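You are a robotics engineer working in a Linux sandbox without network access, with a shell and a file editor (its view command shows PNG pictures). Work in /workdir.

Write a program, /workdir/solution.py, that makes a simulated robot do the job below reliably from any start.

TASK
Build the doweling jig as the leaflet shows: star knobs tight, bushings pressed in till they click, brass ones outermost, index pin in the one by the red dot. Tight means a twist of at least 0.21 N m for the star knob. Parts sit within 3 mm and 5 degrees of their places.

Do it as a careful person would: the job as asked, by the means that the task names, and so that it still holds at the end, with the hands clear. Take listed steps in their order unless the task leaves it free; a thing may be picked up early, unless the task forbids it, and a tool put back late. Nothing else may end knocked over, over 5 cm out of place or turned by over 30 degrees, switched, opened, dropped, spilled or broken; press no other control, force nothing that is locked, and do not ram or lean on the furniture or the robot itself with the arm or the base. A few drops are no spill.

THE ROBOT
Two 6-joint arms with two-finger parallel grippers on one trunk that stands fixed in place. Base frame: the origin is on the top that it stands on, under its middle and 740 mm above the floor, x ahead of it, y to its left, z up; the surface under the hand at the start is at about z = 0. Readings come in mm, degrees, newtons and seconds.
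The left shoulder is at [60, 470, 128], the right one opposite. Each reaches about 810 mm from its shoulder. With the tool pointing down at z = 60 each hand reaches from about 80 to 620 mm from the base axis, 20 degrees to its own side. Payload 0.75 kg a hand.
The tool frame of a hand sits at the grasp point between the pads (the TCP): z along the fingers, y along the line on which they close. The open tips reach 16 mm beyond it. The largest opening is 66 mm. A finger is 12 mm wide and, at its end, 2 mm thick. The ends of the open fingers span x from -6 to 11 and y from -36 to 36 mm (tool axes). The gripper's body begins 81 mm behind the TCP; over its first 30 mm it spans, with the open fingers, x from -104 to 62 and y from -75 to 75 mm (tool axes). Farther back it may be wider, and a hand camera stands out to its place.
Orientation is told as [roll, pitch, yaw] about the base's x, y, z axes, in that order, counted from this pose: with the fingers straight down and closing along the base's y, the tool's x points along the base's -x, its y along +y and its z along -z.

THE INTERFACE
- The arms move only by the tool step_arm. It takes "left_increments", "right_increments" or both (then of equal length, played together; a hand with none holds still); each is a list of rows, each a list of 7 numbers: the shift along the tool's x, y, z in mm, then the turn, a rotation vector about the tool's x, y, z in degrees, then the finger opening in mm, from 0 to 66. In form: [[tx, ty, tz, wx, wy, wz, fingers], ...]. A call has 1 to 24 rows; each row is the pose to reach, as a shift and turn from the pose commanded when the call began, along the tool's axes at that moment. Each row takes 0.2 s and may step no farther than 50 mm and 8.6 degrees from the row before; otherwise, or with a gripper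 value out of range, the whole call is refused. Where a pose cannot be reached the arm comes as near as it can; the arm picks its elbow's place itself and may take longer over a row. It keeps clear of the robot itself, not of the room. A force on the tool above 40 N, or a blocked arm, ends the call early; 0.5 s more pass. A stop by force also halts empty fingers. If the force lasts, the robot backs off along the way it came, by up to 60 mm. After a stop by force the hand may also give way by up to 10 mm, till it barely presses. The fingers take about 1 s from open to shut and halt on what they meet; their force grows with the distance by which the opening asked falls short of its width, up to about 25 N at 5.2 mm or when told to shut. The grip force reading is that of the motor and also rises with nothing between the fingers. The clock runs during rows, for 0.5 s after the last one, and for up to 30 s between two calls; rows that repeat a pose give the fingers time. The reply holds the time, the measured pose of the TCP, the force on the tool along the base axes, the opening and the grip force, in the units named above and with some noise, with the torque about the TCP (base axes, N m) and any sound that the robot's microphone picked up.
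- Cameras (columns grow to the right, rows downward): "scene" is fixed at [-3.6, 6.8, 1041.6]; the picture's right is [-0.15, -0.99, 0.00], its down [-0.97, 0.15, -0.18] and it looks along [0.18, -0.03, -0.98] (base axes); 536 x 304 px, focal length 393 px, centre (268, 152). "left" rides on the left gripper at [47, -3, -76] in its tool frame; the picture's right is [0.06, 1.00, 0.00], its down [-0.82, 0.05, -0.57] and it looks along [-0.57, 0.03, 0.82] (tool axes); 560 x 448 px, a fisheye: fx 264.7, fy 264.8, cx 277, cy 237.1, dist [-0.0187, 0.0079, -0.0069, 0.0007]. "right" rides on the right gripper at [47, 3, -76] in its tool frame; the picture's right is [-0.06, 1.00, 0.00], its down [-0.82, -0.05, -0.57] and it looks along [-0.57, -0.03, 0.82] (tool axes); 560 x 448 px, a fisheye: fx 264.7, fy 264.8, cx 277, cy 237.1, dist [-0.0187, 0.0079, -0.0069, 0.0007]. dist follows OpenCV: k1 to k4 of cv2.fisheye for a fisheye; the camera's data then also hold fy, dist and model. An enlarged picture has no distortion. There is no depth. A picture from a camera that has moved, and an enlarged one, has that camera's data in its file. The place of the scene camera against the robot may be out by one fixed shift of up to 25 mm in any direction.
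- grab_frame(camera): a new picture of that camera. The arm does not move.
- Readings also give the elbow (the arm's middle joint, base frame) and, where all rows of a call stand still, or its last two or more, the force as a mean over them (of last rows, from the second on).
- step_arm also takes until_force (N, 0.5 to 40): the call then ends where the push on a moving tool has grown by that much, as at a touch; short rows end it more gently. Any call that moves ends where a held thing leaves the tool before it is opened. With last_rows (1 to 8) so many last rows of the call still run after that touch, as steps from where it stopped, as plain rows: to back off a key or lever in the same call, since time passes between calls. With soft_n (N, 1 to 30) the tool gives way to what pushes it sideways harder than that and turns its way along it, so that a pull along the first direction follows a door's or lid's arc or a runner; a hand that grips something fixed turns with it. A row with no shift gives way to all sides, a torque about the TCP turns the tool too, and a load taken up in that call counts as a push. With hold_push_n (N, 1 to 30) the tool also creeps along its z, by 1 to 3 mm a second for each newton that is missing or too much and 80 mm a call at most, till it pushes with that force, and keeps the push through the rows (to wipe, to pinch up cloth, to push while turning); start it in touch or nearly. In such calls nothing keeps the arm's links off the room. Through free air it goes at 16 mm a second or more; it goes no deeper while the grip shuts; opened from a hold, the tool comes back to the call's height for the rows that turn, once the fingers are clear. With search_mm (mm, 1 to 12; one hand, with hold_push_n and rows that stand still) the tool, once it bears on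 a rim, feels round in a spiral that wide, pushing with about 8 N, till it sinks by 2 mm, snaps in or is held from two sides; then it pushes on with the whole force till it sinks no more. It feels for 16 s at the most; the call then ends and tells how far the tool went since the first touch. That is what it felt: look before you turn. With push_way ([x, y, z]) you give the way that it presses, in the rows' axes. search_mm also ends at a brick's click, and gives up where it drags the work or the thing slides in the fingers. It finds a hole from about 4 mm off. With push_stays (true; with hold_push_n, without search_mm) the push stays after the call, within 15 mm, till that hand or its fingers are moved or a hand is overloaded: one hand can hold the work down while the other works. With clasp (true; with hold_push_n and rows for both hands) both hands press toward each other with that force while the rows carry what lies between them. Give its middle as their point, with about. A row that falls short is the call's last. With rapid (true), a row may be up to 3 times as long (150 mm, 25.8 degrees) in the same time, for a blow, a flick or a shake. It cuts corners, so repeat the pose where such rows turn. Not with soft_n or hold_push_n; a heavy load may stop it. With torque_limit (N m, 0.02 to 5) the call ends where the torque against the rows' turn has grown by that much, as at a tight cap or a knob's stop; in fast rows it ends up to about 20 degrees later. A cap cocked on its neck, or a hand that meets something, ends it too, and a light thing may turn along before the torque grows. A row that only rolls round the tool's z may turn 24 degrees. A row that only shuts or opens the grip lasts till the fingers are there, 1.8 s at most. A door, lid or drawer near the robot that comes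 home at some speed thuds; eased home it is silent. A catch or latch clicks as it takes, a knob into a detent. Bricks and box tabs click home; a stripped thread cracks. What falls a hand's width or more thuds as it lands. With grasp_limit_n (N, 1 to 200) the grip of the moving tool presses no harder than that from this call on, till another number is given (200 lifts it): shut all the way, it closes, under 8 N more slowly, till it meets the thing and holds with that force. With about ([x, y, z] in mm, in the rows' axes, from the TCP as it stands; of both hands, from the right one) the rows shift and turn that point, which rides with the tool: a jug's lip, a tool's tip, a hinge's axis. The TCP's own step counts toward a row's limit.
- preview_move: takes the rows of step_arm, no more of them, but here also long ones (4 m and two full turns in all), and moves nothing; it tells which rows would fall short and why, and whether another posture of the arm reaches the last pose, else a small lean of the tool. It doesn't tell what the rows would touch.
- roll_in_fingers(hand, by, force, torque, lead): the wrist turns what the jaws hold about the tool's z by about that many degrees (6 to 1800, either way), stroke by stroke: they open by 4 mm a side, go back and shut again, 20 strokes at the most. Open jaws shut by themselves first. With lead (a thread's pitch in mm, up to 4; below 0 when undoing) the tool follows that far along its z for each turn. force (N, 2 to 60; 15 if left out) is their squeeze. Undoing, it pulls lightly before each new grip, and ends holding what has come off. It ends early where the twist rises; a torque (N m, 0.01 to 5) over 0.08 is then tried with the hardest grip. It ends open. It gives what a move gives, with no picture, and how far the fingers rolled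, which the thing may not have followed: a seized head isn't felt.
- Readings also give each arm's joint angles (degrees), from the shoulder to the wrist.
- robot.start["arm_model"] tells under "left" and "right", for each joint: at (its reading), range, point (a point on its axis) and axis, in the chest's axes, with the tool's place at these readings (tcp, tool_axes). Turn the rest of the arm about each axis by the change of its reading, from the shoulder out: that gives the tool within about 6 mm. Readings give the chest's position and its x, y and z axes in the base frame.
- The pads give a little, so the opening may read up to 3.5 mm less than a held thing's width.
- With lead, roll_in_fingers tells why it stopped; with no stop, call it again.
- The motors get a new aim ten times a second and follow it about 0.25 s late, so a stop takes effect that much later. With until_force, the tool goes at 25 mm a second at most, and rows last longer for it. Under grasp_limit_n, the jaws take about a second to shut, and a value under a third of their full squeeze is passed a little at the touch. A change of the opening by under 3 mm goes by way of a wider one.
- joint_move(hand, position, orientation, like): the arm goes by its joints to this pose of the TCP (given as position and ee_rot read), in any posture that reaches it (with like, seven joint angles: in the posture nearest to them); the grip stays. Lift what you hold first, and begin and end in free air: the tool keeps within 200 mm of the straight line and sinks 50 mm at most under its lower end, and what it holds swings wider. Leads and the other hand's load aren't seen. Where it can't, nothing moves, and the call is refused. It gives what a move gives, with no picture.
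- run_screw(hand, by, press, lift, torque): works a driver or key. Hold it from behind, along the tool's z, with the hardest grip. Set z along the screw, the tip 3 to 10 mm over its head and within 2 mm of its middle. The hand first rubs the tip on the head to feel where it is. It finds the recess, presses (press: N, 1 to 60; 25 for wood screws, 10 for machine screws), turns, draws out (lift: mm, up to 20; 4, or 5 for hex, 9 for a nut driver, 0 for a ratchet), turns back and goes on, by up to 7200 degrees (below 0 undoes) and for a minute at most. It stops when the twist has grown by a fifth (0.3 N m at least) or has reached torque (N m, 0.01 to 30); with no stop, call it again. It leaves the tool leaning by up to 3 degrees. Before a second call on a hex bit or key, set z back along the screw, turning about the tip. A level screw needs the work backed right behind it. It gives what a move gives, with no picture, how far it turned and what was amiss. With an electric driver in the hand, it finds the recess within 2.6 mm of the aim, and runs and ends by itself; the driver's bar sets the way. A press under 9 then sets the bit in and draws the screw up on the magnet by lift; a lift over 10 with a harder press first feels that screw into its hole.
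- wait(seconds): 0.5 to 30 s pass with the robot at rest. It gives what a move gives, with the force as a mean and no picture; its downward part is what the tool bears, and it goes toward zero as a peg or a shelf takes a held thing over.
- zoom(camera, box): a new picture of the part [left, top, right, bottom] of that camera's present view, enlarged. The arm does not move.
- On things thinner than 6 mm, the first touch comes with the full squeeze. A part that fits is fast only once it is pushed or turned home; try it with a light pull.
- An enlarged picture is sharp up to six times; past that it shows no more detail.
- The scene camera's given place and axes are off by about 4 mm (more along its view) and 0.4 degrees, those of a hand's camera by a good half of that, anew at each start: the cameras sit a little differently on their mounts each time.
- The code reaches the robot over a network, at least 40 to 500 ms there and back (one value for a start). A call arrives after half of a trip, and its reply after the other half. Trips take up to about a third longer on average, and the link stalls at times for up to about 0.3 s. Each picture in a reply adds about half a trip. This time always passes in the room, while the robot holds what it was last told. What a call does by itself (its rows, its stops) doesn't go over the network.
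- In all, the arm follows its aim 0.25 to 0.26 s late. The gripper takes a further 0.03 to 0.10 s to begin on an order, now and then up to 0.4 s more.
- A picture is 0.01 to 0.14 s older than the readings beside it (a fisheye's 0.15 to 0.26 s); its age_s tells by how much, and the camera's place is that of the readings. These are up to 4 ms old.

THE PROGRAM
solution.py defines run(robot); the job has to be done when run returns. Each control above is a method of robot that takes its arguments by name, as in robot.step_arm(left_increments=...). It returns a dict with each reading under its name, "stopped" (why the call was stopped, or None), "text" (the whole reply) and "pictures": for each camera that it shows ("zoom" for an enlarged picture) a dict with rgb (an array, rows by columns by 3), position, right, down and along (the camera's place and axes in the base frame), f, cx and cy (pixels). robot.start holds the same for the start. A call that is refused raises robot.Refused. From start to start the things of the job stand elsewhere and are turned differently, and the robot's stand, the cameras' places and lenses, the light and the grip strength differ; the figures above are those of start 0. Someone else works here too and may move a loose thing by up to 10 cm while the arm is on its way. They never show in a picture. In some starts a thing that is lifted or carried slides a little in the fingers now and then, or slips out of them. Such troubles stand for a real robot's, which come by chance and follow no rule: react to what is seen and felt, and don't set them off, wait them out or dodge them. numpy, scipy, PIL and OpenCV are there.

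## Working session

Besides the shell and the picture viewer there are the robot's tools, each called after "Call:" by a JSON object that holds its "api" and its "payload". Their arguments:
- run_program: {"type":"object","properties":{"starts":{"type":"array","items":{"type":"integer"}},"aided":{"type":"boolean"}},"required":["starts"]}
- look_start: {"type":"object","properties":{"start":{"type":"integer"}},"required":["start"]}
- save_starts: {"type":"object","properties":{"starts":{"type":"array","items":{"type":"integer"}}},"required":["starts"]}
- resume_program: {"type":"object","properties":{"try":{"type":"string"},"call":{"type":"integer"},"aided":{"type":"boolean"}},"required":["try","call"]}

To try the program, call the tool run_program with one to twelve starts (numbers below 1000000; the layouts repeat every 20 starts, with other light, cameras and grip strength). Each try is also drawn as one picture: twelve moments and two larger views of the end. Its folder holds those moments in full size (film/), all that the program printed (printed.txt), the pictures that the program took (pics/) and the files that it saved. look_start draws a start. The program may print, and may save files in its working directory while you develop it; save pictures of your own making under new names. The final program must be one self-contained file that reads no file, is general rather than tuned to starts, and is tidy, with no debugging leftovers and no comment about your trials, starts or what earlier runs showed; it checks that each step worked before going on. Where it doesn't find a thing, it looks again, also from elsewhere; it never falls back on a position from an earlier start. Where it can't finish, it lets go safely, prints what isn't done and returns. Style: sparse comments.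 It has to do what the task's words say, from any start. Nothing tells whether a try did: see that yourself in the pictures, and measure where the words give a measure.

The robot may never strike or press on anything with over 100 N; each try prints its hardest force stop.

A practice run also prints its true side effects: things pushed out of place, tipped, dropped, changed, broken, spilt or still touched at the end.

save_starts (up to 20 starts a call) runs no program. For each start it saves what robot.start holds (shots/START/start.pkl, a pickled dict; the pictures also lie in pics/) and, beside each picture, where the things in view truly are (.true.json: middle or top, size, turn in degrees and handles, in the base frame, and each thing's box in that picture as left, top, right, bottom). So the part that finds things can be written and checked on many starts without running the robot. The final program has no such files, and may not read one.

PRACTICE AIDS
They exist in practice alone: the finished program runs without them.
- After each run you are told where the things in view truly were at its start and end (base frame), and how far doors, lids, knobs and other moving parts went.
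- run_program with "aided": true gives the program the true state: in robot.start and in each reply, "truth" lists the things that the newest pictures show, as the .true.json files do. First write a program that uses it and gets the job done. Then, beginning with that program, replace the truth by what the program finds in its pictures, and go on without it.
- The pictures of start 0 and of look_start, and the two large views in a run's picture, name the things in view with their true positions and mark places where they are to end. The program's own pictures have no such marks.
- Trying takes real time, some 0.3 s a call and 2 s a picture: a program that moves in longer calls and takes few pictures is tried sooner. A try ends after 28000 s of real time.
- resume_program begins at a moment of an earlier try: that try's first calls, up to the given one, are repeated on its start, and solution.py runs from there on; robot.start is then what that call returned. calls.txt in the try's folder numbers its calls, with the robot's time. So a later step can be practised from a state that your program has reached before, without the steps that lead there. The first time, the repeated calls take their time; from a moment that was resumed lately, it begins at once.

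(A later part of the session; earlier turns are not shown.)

```bash
cd /workdir; cat src/c_*.py src/d_*.py
```

```text
# ---------------------------------------------------------------- pictures

class View:
    """One picture with its lens."""

    def __init__(self, picture):
        self.rgb = np.ascontiguousarray(picture["rgb"], dtype=np.uint8)
        self.h, self.w = self.rgb.shape[:2]
        U, _, Vt = np.linalg.svd(np.column_stack([picture[k] for k in ("right", "down", "along")]))
        self.stated = pose(picture["position"], U @ Vt)
        self.f = np.array([picture["f"], picture.get("fy", picture["f"])], float)
        self.c = np.array([picture["cx"], picture["cy"]], float) - 0.5
        self.dist = picture["dist"] if picture.get("model") == "fisheye" else None
        self.tones = np.sqrt(self.rgb.astype(np.float32) + 8)
        self._maps = None
        self.arm, self.q, self.opening, self.white = None, None, 0.0, np.ones(3)

    def bend(self, angle):
        a2, k = angle * angle, self.dist
        return 1 + a2 * (k[0] + a2 * (k[1] + a2 * (k[2] + a2 * k[3])))

    def project(self, X):
        if self.dist is None:
            return X[..., :2] / np.maximum(X[..., 2:], 1e-3) * self.f + self.c
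        r = np.maximum(np.hypot(X[..., 0], X[..., 1]), 1e-9)
        angle = np.minimum(np.arctan2(r, X[..., 2]), 1.5)
        return X[..., :2] * (angle * self.bend(angle) / r)[..., None] * self.f + self.c

    def rays(self, uv):
        m = (np.asarray(uv, float) - self.c) / self.f
        if self.dist is None:
            return unit(np.concatenate([m, np.ones_like(m[..., :1])], -1))
        r = np.maximum(np.linalg.norm(m, axis=-1), 1e-9)
        angle = r
        for _ in range(6):
            angle = r / self.bend(angle)
        return np.concatenate([m * (np.sin(angle) / r)[..., None], np.cos(angle)[..., None]], -1)

    def shows(self, uv, margin=4):
        inside = (uv > margin).all(-1) & (uv < [self.w - 1 - margin, self.h - 1 - margin]).all(-1)
        if self.dist is not None:
            inside &= np.linalg.norm(uv - self.c, axis=-1) < 1.02 * self.f[0]
        return inside

    def sample(self, image, uv):
        uv = uv.astype(np.float32)
        return cv2.remap(image, uv[..., 0], uv[..., 1], cv2.INTER_LINEAR, borderMode=cv2.BORDER_REPLICATE)

    def colours(self):
        """Brightness, yellowness and redness, with the camera's cast taken out."""
        rgb = cv2.GaussianBlur(self.rgb.astype(np.float32), (0, 0), 0.8)
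        burnt = np.clip((rgb.min(2, keepdims=True) - 215) / 35, 0, 1)
        r, g, b = np.moveaxis(rgb / self.white ** (1 - burnt), 2, 0).astype(np.float32)
        yellow = (g - b) / (g + b + 20)
        return (r + g + b) / 3, yellow, (r - g) / (r + g + 20) - np.maximum(yellow, 0)

    def edge_maps(self):
        """How surely each pixel lies on a sharp edge, for eight directions of its normal."""
        if self._maps is None:
            fine, soft = (cv2.GaussianBlur(self.tones, (0, 0), s) for s in (0.9, 3.5))
            gx, gy = (cv2.Sobel(fine - 0.7 * soft, cv2.CV_32F, *d, scale=1 / 8) for d in ((1, 0), (0, 1)))
            xx, xy, yy = (gx * gx).sum(2), (gx * gy).sum(2), (gy * gy).sum(2)
            size = np.sqrt(xx + yy)
            normal = np.arctan2(2 * xy, xx - yy)
            strength = size * size / (size * size + (2.5 * np.median(size) + 0.03) ** 2)
            strength *= size > 0.75 * cv2.dilate(size, np.ones((3, 3), np.uint8))
            self._maps = np.stack([255 * strength * np.maximum(np.cos(normal - k * np.pi / 4), 0) ** 2
                                   for k in range(8)]).astype(np.uint8)
        return self._maps

    def nearest_edges(self, uv, normal, reach):
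        """Offset, contrast and polarity of the best edge within `reach` pixels along each normal."""
        s = np.arange(-reach - 2, reach + 2.01, 0.5)
        along = normal[:, ::-1] * [-1, 1]
        grid = uv[:, None] + s[None, :, None] * normal[:, None]
        profile = sum(self.sample(self.tones, grid + k * along[:, None]) for k in (-1.2, 0, 1.2)) / 3
        slope = 2 * ndimage.gaussian_filter1d(profile, 1.4, axis=1, order=1, mode="nearest")
        size = np.linalg.norm(slope, axis=2)
        peak = (size[:, 1:-1] >= size[:, :-2]) & (size[:, 1:-1] > size[:, 2:]) & (abs(s[1:-1]) <= reach)
        merit = peak * size[:, 1:-1] / (size[:, 1:-1] + 0.5) * np.exp(-0.5 * (s[1:-1] / reach) ** 2)
        i, k = np.arange(len(uv)), merit.argmax(1) + 1
        a, b, c = size[i, k - 1], size[i, k], size[i, k + 1]
        offset = s[k] + 0.25 * np.clip((a - c) / np.minimum(a - 2 * b + c, -1e-9), -2, 2)
        return offset, b * (merit.max(1) > 0), np.sign(slope[i, k].sum(1))


class Outline:
    """A shape's visible edges in one view, for a guess of its pose in the camera's frame."""

    def __init__(self, view, shape, T, hidden, spacing=7.0):
        eye = inv(T)[:3, 3]
        X, along = shape.edges(eye, max(spacing * np.linalg.norm(eye) / view.f[0], 0.4))
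        inside = apply(T, X)
        keep = (inside[:, 2] > 10) & view.shows(view.project(inside)) & ~shape.hides(eye, X) & ~hidden(inside)
        keep &= np.linalg.norm(np.cross(unit(X - eye), along), axis=1) > 0.15
        self.X, inside = X[keep], inside[keep]
        self.uv = view.project(inside)
        t = unit(view.project(apply(T, self.X + 0.05 * along[keep])) - self.uv)
        self.normal = t[:, ::-1] * [1, -1]
        steps = np.diag([1e-2] * 3 + [1e-4] * 3)
        self.flow = np.stack([(view.project(apply(T @ nudge(d), self.X)) - self.uv) / d.sum() for d in steps], -1)
        self.J = np.einsum("ni,nij->nj", self.normal, self.flow)
        # The few points on a bar's ends count as much as the many on its sides.
        across = unit(self.J[:, :2])
        share = ((across @ np.linalg.inv(across.T @ across + 5 * np.eye(2))) * across).sum(1) + 1e-9
        self.share = share / max(share.sum(), 1e-9)


def likely_poses(view, outline, T, cov, count):
    """Tries the outline at all places that `cov` allows and gives the best few."""
    pick = np.searchsorted(np.cumsum(outline.share), (np.arange(110) + 0.5) / 110)
    uv, normal, flow = outline.uv[pick], outline.normal[pick], outline.flow[pick]
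    root = np.linalg.cholesky(cov + 1e-12 * np.eye(6))
    _, sizes, modes = np.linalg.svd((flow @ root).reshape(-1, 6) / np.sqrt(len(uv)), full_matrices=False)
    cell, nodes = 1.0, np.zeros((1, 0))
    while np.prod(np.maximum(5 * sizes / cell, 1)) > 40000:
        cell *= 1.08
    for size in np.maximum(sizes, 1e-6):
        steps = np.arange(-int(3.4 * size / cell), 3.4 * size / cell) * cell / size
        nodes = np.c_[np.repeat(nodes, len(steps), 0), np.tile(steps, len(nodes))]
        nodes = nodes[(nodes ** 2).sum(1) < 12]
    moves = nodes @ modes @ root.T
    blot = np.ones((2 * int(cell * 0.65) + 1,) * 2, np.uint8)
    maps = np.stack([cv2.dilate(m, blot) for m in view.edge_maps()]) / np.float32(255)
    maps -= maps.mean(0) * 0.8
    maps[:, [0, -1]] = maps[:, :, [0, -1]] = 0.1
    way = np.rint(np.arctan2(normal[:, 1], normal[:, 0]) / (np.pi / 8)).astype(int) % 8
    u, v = (np.clip(np.float32(uv[:, k] + 0.5) + np.float32(moves) @ np.float32(flow[:, k].T), 0, size - 1).astype(np.int16)
            for k, size in enumerate((view.w, view.h)))
    score = maps[way, v, u].mean(1) - 0.004 * (nodes ** 2).sum(1)
    poses, least = [], score.max() - 0.12
    while len(poses) < count and score.max() > least:
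        poses.append(T @ nudge(moves[score.argmax()]))
        score[np.linalg.norm((nodes - nodes[score.argmax()]) * sizes, axis=1) < 1.5 * cell + 0.8] = -9
    return poses, max(2.5, 1.6 * cell)


class Fit:
    """A shape pulled onto the picture's edges, held back by what was known of its pose."""

    def __init__(self, view, shape, T, prior, cov, hidden, reach, expected):
        self.T, self.quality, self.count, self.surprise, self.merit = T, 0.0, 0, 0.0, 0.0
        hold = np.zeros((7, 7))
        hold[:6, :6] = np.linalg.inv(cov + 1e-12 * np.eye(6))
        hold[6, 6] = 1 / 0.25 ** 2
        for reach in [r for r in reach * 0.65 ** np.arange(8) if r > 2] + [2.0, 2.0]:
            outline = Outline(view, shape, self.T, hidden)
            if len(outline.uv) < 12:
                return
            offset, contrast, polarity = view.nearest_edges(outline.uv, outline.normal, reach)
            # The seventh unknown is how far glare moves all edges toward their dark side.
            J = np.c_[outline.J, polarity]
            trust = np.clip((contrast - 0.05) / 0.3, 0, 1) * min(1, 60 / len(J)) / 0.4 ** 2
            back, d = np.r_[gap(self.T, prior), 0], np.zeros(7)
            for k in range(8):
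                weight = trust / (1 + ((offset - J @ d) / max(0.6 * reach * 0.75 ** k, 0.7)) ** 2) ** 2
                H, b = J.T @ (weight[:, None] * J), J.T @ (weight * offset)
                d = np.linalg.solve(H + hold, b + hold @ back)
            self.T = self.T @ nudge(d[:6])
        b, glare = b - H[:, :6] @ d[:6], H[6, 6] + hold[6, 6]
        self.H = H[:6, :6] - np.outer(H[:6, 6], H[6, :6]) / glare
        self.b = b[:6] - H[:6, 6] * b[6] / glare
        self.X, self.count = outline.X, len(J)
        self.met = (abs(offset - J @ d) < 0.9) * np.clip((contrast - 0.05) / 0.15, 0, 1)
        self.quality = self.met @ outline.share
        back = gap(self.T, prior)
        self.surprise = back @ hold[:6, :6] @ back
        self.merit = self.quality * min(1, self.count / expected) ** 0.5 - 0.003 * self.surprise

    def bears_out(self, least):
        return self.quality >= least and self.surprise < 30


def best_fit(view, shape, T, cov, hidden, spread=None):
    outline = Outline(view, shape, T, hidden)
    if len(outline.uv) < 12:
        return None
    poses, reach = likely_poses(view, outline, T, cov if spread is None else spread, 5)
    fits = [Fit(view, shape, start, T, cov, hidden, reach, len(outline.uv)) for start in poses]
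    return max(fits, key=lambda fit: fit.merit)


# ---------------------------------------------------------------- what is known

SLOTS = 25


def doubt(mm, deg):
    return np.diag(np.r_[np.broadcast_to(mm, 3), np.broadcast_to(deg, 3) * DEG] ** 2)


def adjoint(T):
    A = np.zeros((6, 6))
    A[:3, :3] = A[3:, 3:] = T[:3, :3]
    A[:3, 3:] = skew(T[:3, 3]) @ T[:3, :3]
    return A


class Frame:
    """A pose, with how it depends on the unknowns."""

    def __init__(self, T, J=None):
        self.T, self.J = T, np.zeros((6, 6 * SLOTS)) if J is None else J

    def __matmul__(self, other):
        other = other if isinstance(other, Frame) else Frame(other)
        return Frame(self.T @ other.T, adjoint(inv(other.T)) @ self.J + other.J)

    def inverse(self):
        return Frame(inv(self.T), -adjoint(self.T) @ self.J)


class Belief:
    """One Kalman filter over the arms' errors and the parts' poses."""

    def __init__(self):
        self.value, self.rows = {}, {}
        self.P = np.zeros((6 * SLOTS, 6 * SLOTS))

    def pick(self, key):
        return np.eye(6, 6 * SLOTS, self.rows[key].start)

    def frame(self, key):
        return Frame(self.value[key], self.pick(key))

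    def set(self, key, frame, noise):
        frame = frame if isinstance(frame, Frame) else Frame(frame)
        rows = self.rows.setdefault(key, slice(6 * len(self.rows), 6 * len(self.rows) + 6))
        cross = frame.J @ self.P
        self.P[rows], self.P[:, rows] = cross, cross.T
        self.P[rows, rows] = cross @ frame.J.T + noise
        self.value[key] = frame.T

    def loosen(self, key, noise):
        self.P[self.rows[key], self.rows[key]] += noise

    def fade(self, key, kept, noise):
        value = nudge(kept * gap(np.eye(4), self.value[key]))
        self.set(key, Frame(value, kept * self.pick(key)), (1 - kept * kept) * noise)

    def cov(self, frame):
        return frame.J @ self.P @ frame.J.T

    def observe(self, predict, T, H, b, noise):
        """Takes in a measured pose T with information H and gradient b."""
        before, dx = dict(self.value), np.zeros(len(self.P))
        for _ in range(3):
            frame = predict()
            gain = self.P @ frame.J.T @ np.linalg.inv(np.eye(6) + H @ (self.cov(frame) + noise))
            dx = gain @ (b + H @ (gap(frame.T, T) + frame.J @ dx))
            for key, value in before.items():
                d = dx[self.rows[key]]
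                self.value[key] = value + d if value.ndim == 1 else value @ nudge(d)
        self.P -= gain @ H @ frame.J @ self.P
        self.P = (self.P + self.P.T) / 2


class Part:
    """A thing whose pose is kept against what carries it: the table, a hand or another part."""

    def __init__(self, belief, kind, name):
        self.belief, self.kind, self.shape, self.name = belief, kind, kind.shape, name
        self.parent, self.known, self.last = None, False, None

    def frame(self):
        own = self.belief.frame(self)
        return self.parent.frame() @ own if self.parent else own

    @property
    def T(self):
        return self.frame().T

    @property
    def local(self):
        return self.belief.value[self]

    @property
    def root(self):
        """The part that has to move for this one to move."""
        return self.parent.root if isinstance(self.parent, Part) else self

    @property
    def placed(self):
        return self.known and self.root.known

    def cloud(self):
        return apply(self.T, self.shape.cloud())

    def put(self, parent, T, noise):
        self.parent, self.known = parent, True
        self.belief.set(self, T, noise)

    def hand_to(self, parent, noise):
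        self.put(parent, parent.frame().inverse() @ self.frame() if parent else self.frame(), noise)

    def turn(self, deg):
        """Names another of its like sides the front."""
        self.put(self.parent, self.belief.frame(self) @ flat(0, 0, 0, deg), 0)

    def lose(self):
        if self.known:
            self.last = self.T
            self.hand_to(None, doubt(1, 1))
        self.known = False

    def loosen(self, mm, deg):
        self.belief.loosen(self, doubt(mm, deg))

    def rests(self):
        """Takes in that the part stands upright on the table."""
        T = self.T
        level = pose([*T[:2, 3], self.kind.height], align(T[:3, 2], UP) @ T[:3, :3])
        H = np.diag([0, 0, 1 / 0.2 ** 2, 1 / (0.1 * DEG) ** 2, 1 / (0.1 * DEG) ** 2, 0])
        self.belief.observe(self.frame, level, H, np.zeros(6), 0)
```

```bash
cd /workdir; cat src/e_*.py src/f_*.py
```

```text
# ---------------------------------------------------------------- arms

JOINTS = [0, 1, 3, 4, 5, 6]
UPPER_ARM, FOREARM, HAND = 305.9, 300.0, 199.8
JOINT_STIFFNESS = np.array([8.0, 8.0, 8.0, 3.0, 3.0, 3.0]) / DEG
SCATTER = np.diag(np.array([0.18, 0.45, 0.4, 0.15, 0.27, 0.25]) * DEG) ** 2


class Trouble(Exception):
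    """A step that did not go as it should."""


def facing(p, heading):
    return pose(p, yawed(heading) @ TOOL_DOWN)


def lean_and_heading(T):
    lean = align(-UP, T[:3, 2])
    return turn_of(lean), yaw_of(lean.T @ T[:3, :3] @ TOOL_DOWN)


class Arm:
    """One arm: where its tool truly is, and moves that allow for the joints' friction."""

    def __init__(self, cell, side):
        self.cell, self.belief, self.side = cell, cell.belief, side
        start = cell.robot.start
        model = start["arm_model"][side]
        chest = pose(start["chest position"], np.array(start["chest axes"]).T)
        self.zero = np.array(model["at"])[JOINTS] * DEG
        self.range = np.array(model["range"])[JOINTS] * DEG
        self.points = apply(chest, np.array(model["point"])[JOINTS])
        self.axes = unit(np.array(model["axis"])[JOINTS] @ chest[:3, :3].T)
        U, _, Vt = np.linalg.svd(np.array(model["tool_axes"]).T)
        self.tip = chest @ pose(model["tcp"], U @ Vt)
        self.shoulder = self.points[1]
        self.fisheye = View(start["pictures"][side])
        self.mount = inv(self.stated(start)) @ self.fisheye.stated
        knuckles = np.vstack([self.fisheye.rgb[280:330, u:u + 40].reshape(-1, 3) for u in (20, 500)]).mean(0) + 1
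        self.white = knuckles / knuckles.mean()
        self.belief.set((side, "base"), pose(self.shoulder), doubt([8, 6, 3], [0.4, 0.4, 0.01]))
        self.belief.set((side, "joints"), np.zeros(6), np.diag(np.array([1, 0.5, 0.5, 2.7, 2.7, 2.7]) * DEG) ** 2)
        self.belief.set((side, "mount"), self.mount, doubt([2, 2, 3], 0.3))
        self.belief.set((side, "flex"), np.eye(4), doubt(0.4, 0.08))
        self.q, self.asked, self.held, self.parked, self.missed = self.zero, OPEN, None, False, []
        self.read(start)
        self.forget_command()

    def chain(self, q):
        """The tool's pose for these joint angles, and its Jacobian in the tool's axes."""
        T, points, axes = np.eye(4), [], []
        for p, a, angle in zip(self.points, self.axes, q - self.zero):
            points.append(apply(T, p))
            axes.append(T[:3, :3] @ a)
            R = turn(a * angle)
            T = T @ pose(p - R @ p, R)
        T, axes = T @ self.tip, np.array(axes)
        return T, np.hstack([np.cross(axes, T[:3, 3] - points) @ T[:3, :3], axes @ T[:3, :3]]).T

    def solve(self, T, q):
        for _ in range(25):
            now, J = self.chain(q)
            step = np.linalg.solve(J, gap(now, T))
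            q = q + step * min(1, 0.3 / max(abs(step).max(), 1e-9))
            if abs(step).max() < 1e-4:
                return q
        raise Trouble(f"the {self.side} arm cannot reach {T[:3, 3].round()}")

    def stated(self, reply):
        R = Rotation.from_euler("xyz", reply[self.side + "_ee_rot"], degrees=True).as_matrix()
        return pose(reply[self.side + "_position"], R @ TOOL_DOWN)

    def read(self, reply):
        stated = self.stated(reply)
        self.opening = reply[self.side + "_gripper_width"]
        self.force = np.array(reply[self.side + "_contact_force"])
        self.twist = abs(reply[self.side + "_moment"] @ stated[:3, 2])
        way = gap(self.chain(self.q)[0], stated)
        kept = np.exp(-np.linalg.norm(way[:3]) / 250 - np.linalg.norm(way[3:]) / (80 * DEG))
        self.belief.fade((self.side, "flex"), kept, doubt(0.4, 0.08))
        self.belief.set((self.side, "noise"), np.eye(4), doubt(0.12, 0.05))
        self.q = self.solve(stated, np.array(reply[self.side + "_joint angles"])[JOINTS] * DEG)

    def frame(self, q=None):
        belief, side = self.belief, self.side
        T, J = self.chain((self.q if q is None else q) + belief.value[side, "joints"])
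        links = Frame(pose(-self.shoulder) @ T, J @ belief.pick((side, "joints")))
        return belief.frame((side, "base")) @ links @ belief.frame((side, "flex")) @ belief.frame((side, "noise"))

    @property
    def T(self):
        return self.frame().T

    def camera(self, q=None):
        return self.frame(q) @ self.belief.frame((self.side, "mount"))

    def joints_for(self, T, near):
        value, side = self.belief.value, self.side
        links = pose(self.shoulder) @ inv(value[side, "base"]) @ T @ inv(value[side, "flex"])
        return self.solve(links, near + value[side, "joints"]) - value[side, "joints"]

    def dead_band(self, q):
        """The middle and half the width of the range in which each joint's command leaves it stuck."""
        reach = np.linalg.norm((self.chain(q)[0][:3, 3] - self.shoulder)[:2])
        load = reach / 500 * bool(self.held and self.held.kind.big)
        low = -np.array([0.12, np.clip(reach / 232 - 0.12, 0.75, 2.3) + 0.4 * load, 0.92, 0.1, 0.14 + 0.15 * load, 0.17])
        high = np.array([0.12, -0.17 - 0.27 * load, -0.04, 0.1, 0.14 + 0.1 * load, 0.17])
        return (high + low) / 2 * DEG, (high - low) / 2 * DEG

    def forget_command(self):
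        self.command = self.q + self.dead_band(self.q)[0]
        self.vague = np.diag(np.array([0.2, 0.4, 0.4, 0.2, 0.4, 1.0]) * DEG) ** 2

    def send(self, rows, command, options):
        """Rows count from the robot's last command, which is known only by how the joints followed."""
        reply = self.cell.call("step_arm", **{self.side + "_increments": np.array(rows).tolist()}, **options)
        (A, before), (B, after) = self.chain(self.command), self.chain(command)
        carry = np.linalg.solve(after, adjoint(inv(B) @ A) @ before)
        self.command, self.vague = command, carry @ self.vague @ carry.T + (0.01 * DEG) ** 2 * np.eye(6)
        if reply["stopped"] or "out of reach" in reply["text"]:
            self.forget_command()
        return reply

    def bearing(self, p):
        return np.arctan2(p[1] - self.shoulder[1], p[0] - self.shoulder[0]) / DEG

    def roll(self, T):
        return wrap(lean_and_heading(T)[1] - self.bearing(T[:3, 3]))

    def posture(self, T):
        """The elbow's place, the wrist's distance from the shoulder, and the wrist's bend and roll."""
        wrist = apply(T, [0, 0, -HAND]) - self.shoulder
        far = np.linalg.norm(wrist)
        rise = np.arcsin(wrist[2] / far) + np.arccos(min((UPPER_ARM ** 2 + far ** 2 - FOREARM ** 2) / (2 * UPPER_ARM * far), 1))
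        elbow = UPPER_ARM * (np.cos(rise) * unit(wrist * [1, 1, 0]) + np.sin(rise) * UP)
        x, y, z = unit(wrist - elbow) @ T[:3, :3]
        return elbow + self.shoulder, far, np.arccos(z) / DEG, np.arctan2(y, -x) / DEG

    def slack(self, T):
        """How far the pose keeps from the limits of the arm, and the elbow from the wall."""
        elbow, far, bend, _ = self.posture(T)
        return min(596 - far, far - 150, 3 * (120 - bend), 3 * (bend - 15), elbow[1] - self.cell.wall - 62)

    def eased(self, T):
        """T, leant toward or away from the shoulder as far as these limits ask."""
        axis = np.cross(unit((T[:3, 3] - self.shoulder) * [1, 1, 0]), UP)
        leant = (pose(T[:3, 3], turn(axis * deg * DEG) @ T[:3, :3]) for deg in sorted(range(-45, 46), key=abs))
        return next((other for other in leant if self.slack(other) >= 0), T)

    def line(self, A, B, step=15.0):
        """Poses from A to B that turn the way the wrist can."""
        a, b = (np.r_[T[:3, 3], lean_and_heading(T)[0] / DEG, self.bearing(T[:3, 3]) + self.roll(T)] for T in (A, B))
        n = int(max(np.linalg.norm((b - a)[:3]), 3 * np.linalg.norm((b - a)[3:])) / step) + 2
        return [pose(x[:3], turn(x[3:6] * DEG) @ yawed(x[6]) @ TOOL_DOWN) for x in np.linspace(a, b, n)]

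    def play(self, joints, opening=None, then=None, push=0.0, touching=False, rest=1, **options):
        """One call through these joint angles, after which the fingers may go to `then`.
        `push` (N) bears down without bending the wrist away."""
        self.asked = self.asked if opening is None else opening
        joints, origin, rows, way = np.array([self.q, *joints]), inv(self.chain(self.command)[0]), [], np.zeros(6)
        for k, q in enumerate(joints[1:], 1):
            change = q - joints[k - 1]
            change = np.where(abs(change) > 0.04 * DEG, change, joints[-1] - joints[k - 1])
            way = np.where(abs(change) > 0.06 * DEG, np.sign(change), way)
            (T, J), (middle, half) = self.chain(q), self.dead_band(q)
            bear = J[:3].T @ -T[2, :3] * push / 1000 / JOINT_STIFFNESS
            lag = middle + half * np.where(way, way, np.sign(bear) * (abs(bear) > 0.05 * DEG))
            step = gap(np.eye(4), origin @ self.chain(q + lag + bear)[0])
            rows.append([*step[:3], *step[3:] / DEG, self.asked])
        self.asked = self.asked if then is None else then
        reply = self.send(rows + [[*rows[-1][:6], self.asked]] * rest, q + lag + bear, options)
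        moved = (way != 0) & (np.ptp(joints, axis=0) > 0.4 * DEG)
        if moved.any() and not (touching or push or reply["stopped"]):
            gain = self.vague[:, moved] @ np.linalg.inv((self.vague + SCATTER)[moved][:, moved])
            self.command = self.command + gain @ (self.q + lag - self.command)[moved]
            self.vague = self.vague - gain @ self.vague[moved]
        return reply

    def follow(self, path, pace=36.0, **options):
        """Along a path at `pace` mm a row at the most, easing in and out."""
        steps = np.array([gap(A, B) for A, B in zip(path, path[1:])])
        rows = np.maximum(np.linalg.norm(steps[:, :3], axis=1) / pace, np.linalg.norm(steps[:, 3:], axis=1) / (7 * DEG))
        marks = np.r_[0, np.cumsum(rows + 1e-9)]
        calls = int(marks[-1] / 19.5) + 1
        for begin in np.arange(calls) * marks[-1] / calls:
            n = int(np.ceil(marks[-1] / calls + min(2, 2 * marks[-1])))
            speed = np.minimum(1, np.minimum(np.arange(1, n + 1), np.arange(n, 0, -1)) / 3)
            joints = [self.q]
            for x in np.interp(begin + np.cumsum(speed) / speed.sum() * marks[-1] / calls, marks, range(len(path))):
                i = min(int(x), len(steps) - 1)
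                joints.append(self.joints_for(path[i] @ nudge(steps[i] * (x - i)), joints[-1]))
            reply = self.play(joints[1:], **options)
            if reply["stopped"]:
                raise Trouble(f"the {self.side} arm {reply['stopped']}")

    def go(self, T, pace=36.0, **options):
        self.follow(self.line(self.T, T), pace, **options)

    def rise(self, mm, pace=12.0, **options):
        self.go(self.eased(raised(self.T, mm)), pace, **options)

    def short_of(self, T, mm):
        """The pose from which the shoulder alone lowers the tool onto T."""
        axis = np.cross(UP, unit((T[:3, 3] - self.shoulder) * [1, 1, 0]))
        R = turn(-axis * mm / np.linalg.norm((T[:3, 3] - self.shoulder)[:2]))
        return pose(self.shoulder - R @ self.shoulder, R) @ T

    def to_go(self, T, tip):
        """The turns of shoulder and wrist that bring a point of the tool to where it lies at T."""
        joints = [1, 3, 4, 5]
        J = (adjoint(pose(-np.asarray(tip, float))) @ self.chain(self.q)[1])[[0, 1, 2, 5]][:, joints]
        change = np.zeros(6)
        change[joints] = np.linalg.solve(J, gap(self.T @ pose(tip), T @ pose(tip))[[0, 1, 2, 5]])
        return change

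    def aim(self, T, tip, mm=0.35, deg=3.0, tries=5):
        """Sets the wrist so that the shoulder alone leads to T. The joints stick, so small turns take a run-up."""
        for attempt in range(tries + 1):
            change = self.to_go(T, tip) * [0, 0, 0, 1, 1, 1]
            change *= abs(change) > np.r_[np.full(5, mm / (HAND + tip[2])), deg * DEG]
            if not change.any() or attempt == tries:
                return not change.any()
            q, back = self.q, np.sign(change) * np.maximum(0.7 * DEG - abs(change), 0)
            self.play([q - back] * 2 * bool(back.any()) + [q + (change - back) / 2, q + change])
            # A joint that should have stood still shows by creeping where its command lies.
            crept = (self.q - q) * [1, 1, 1, 0, 0, 0]
            self.command = self.command + 0.7 * (abs(crept) > 0.15 * DEG) * (crept + np.sign(crept) * self.dead_band(q)[1])

    def dip(self, T, tip, **options):
        change = self.to_go(T, tip) * [0, 1, 0, 0, 0, 0]
        n = int(abs(change[1]) / (0.25 * DEG)) + 1
        return self.play([self.q + change * k / n for k in range(1, n + 1)][-20:], **options)

    def wiggle(self, T, tip, mm, push):
        """Feels round T in a spiral, bearing down."""
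        spiral = [pose(mm * min(k / 14, 1) * yawed(k * 45)[0]) @ T for k in range(1, 22)]
        self.play([self.q + self.to_go(step, tip) * [0, 0, 0, 1, 1, 1] for step in spiral + [T]], push=push)

    def spin(self, deg, rate=24.0, lead=0.0, then=None, **options):
        """Rolls the last joint alone, clockwise as seen from above."""
        rows = [[0, 0, lead * share, 0, 0, deg * share, self.asked]
                for share in np.linspace(0, 1, int(np.ceil(abs(deg) / rate)) + 1)[1:]]
        self.asked = self.asked if then is None else then
        command = self.command + np.eye(6)[5] * deg * DEG * self.chain(self.q)[1][5, 5]
        command = self.solve(self.chain(command)[0] @ pose([0, 0, lead]), command)
        return self.send(rows + rows[-1:] + [[*rows[-1][:6], self.asked]] * 2 * (then is not None), command, options)

    def fingers(self, opening):
        self.play([self.q], then=opening, rest=2)

    def grips(self, kind):
        return -3.5 < self.opening - kind.width < 4.5


# ---------------------------------------------------------------- the cell

NUDGED = doubt([4, 4, 0.05], [0.02, 0.02, 3])
SLID = doubt([2.5, 0.4, 2.5], [1.5, 7, 3])
EXACT, FAIR, ROUGH = doubt(0.1, 0.03), doubt(0.5, 0.15), doubt(1.5, 0.4)


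class Cell:
    """The robot, its cameras and the parts."""

    def __init__(self, robot):
        self.robot, self.belief, self.parts = robot, Belief(), []
        self.left, self.right = self.arms = [Arm(self, side) for side in ("left", "right")]
        self.fixtures = [(POLE, np.eye(4))] + [(ARM_BASE, flat(*arm.shoulder[:2], 0)) for arm in self.arms]
        self.wall, self.clicks = self.right.shoulder[1] - 85, 0

    def add(self, kind, name=None):
        self.parts.append(Part(self.belief, kind, name or kind.name))
        return self.parts[-1]

    def solids(self, skip=()):
        return self.fixtures + [(part.shape, part.T) for part in self.parts if part.placed and part not in skip]

    def call(self, name, **arguments):
        try:
            reply = getattr(self.robot, name)(**arguments)
        except self.robot.Refused as refusal:
            raise Trouble(f"{name} was refused: {refusal}") from refusal
        if "left_position" in reply:
            for arm in self.arms:
                arm.read(reply)
            heard = reply["text"].partition("heard:")[2].partition("\n")[0]
            self.clicks += "snap" in heard or "click" in heard
        return reply

    def picture(self, arm, around=None):
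        """A picture from a hand: the whole view, or one enlarged to hold these points."""
        if around is None:
            view = View(self.call("grab_frame", camera=arm.side)["pictures"][arm.side])
        else:
            lens = arm.fisheye
            uv = lens.project(apply(inv(arm.camera().T), around))
            half = np.clip(np.ptp(uv, axis=0).max() / 2 + 12, 48, 200)
            middle = np.clip((uv.min(0) + uv.max(0)) / 2, half, np.array([lens.w, lens.h]) - half)
            box = [int(x) for x in (*(middle - half), *(middle + half))]
            view = View(self.call("zoom", camera=arm.side, box=box)["pictures"]["zoom"])
        view.arm, view.q, view.white = arm, arm.q, arm.white
        view.opening = arm.opening + (1.5 if arm.held else 0)
        return view

    def screen(self, view, skip=(), slack=-0.3):
        """A test for points, in the camera's frame, that the fingers or other things cover."""
        camera, mount = view.arm.camera(view.q).T, self.belief.value[view.arm.side, "mount"]
        others = [(shape, inv(T) @ camera) for shape, T in self.solids(skip)]

        def hidden(X):
            covered = behind_fingers(mount[:3, 3], apply(mount, X), view.opening)
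            for shape, T in others:
                covered |= shape.hides(T[:3, 3], apply(T, X), slack)
            return covered
        return hidden

    def take_in(self, view, part, fit, noise=EXACT):
        self.belief.observe(lambda: view.arm.camera(view.q).inverse() @ part.frame(), fit.T, fit.H, fit.b, noise)

    def match(self, view, part, upset=None, least=0.5, noise=EXACT):
        """Refines a part's pose, allowing for an `upset` of it. False: it isn't there; None: it is out of view."""
        guess, hidden = view.arm.camera(view.q).inverse() @ part.frame(), self.screen(view, [part])
        cov = self.belief.cov(guess) + doubt(0.23, 0.04) + noise
        fit = best_fit(view, part.shape, guess.T, cov, hidden)
        if fit is None:
            return None
        if upset is not None and (fit.quality < 0.88 or fit.surprise > 15):
            moves = guess.J[:, self.belief.rows[part.root]]
            other = best_fit(view, part.shape, guess.T, cov + moves @ upset @ moves.T, hidden)
            if other.bears_out(least) and other.merit > fit.merit + 0.05:
                self.belief.loosen(part.root, upset)
                fit = other
        if fit.bears_out(least):
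            self.take_in(view, part, fit, noise)
        return fit.bears_out(least)

    def trial(self, view, kind, guess, noise, aimed=50.0, skip=()):
        """Fits a shape at a guessed frame whose bearing in this view is good to `aimed` mm."""
        seen = view.arm.camera(view.q).inverse() @ guess
        cov = self.belief.cov(seen) + noise
        ray, H = unit(inv(seen.T)[:3, 3]), np.zeros((6, 6))
        H[:3, :3] = (np.eye(3) - np.outer(ray, ray)) / aimed ** 2
        return best_fit(view, kind.shape, seen.T, cov, self.screen(view, skip), np.linalg.inv(np.linalg.inv(cov) + H))

    def find_fingers(self, view):
        """Learns from the fingertips how the camera sits on its hand."""
        def predict():
            return self.belief.frame((view.arm.side, "mount")).inverse()
        guess = predict()
        fit = best_fit(view, finger_shape(view.opening), guess.T, self.belief.cov(guess) + doubt(0.2, 0.05),
                       lambda X: np.zeros(len(X), bool))
        if fit is not None and fit.bears_out(0.5):
            self.belief.observe(predict, fit.T, fit.H, fit.b, doubt(0.25, 0.3))
```

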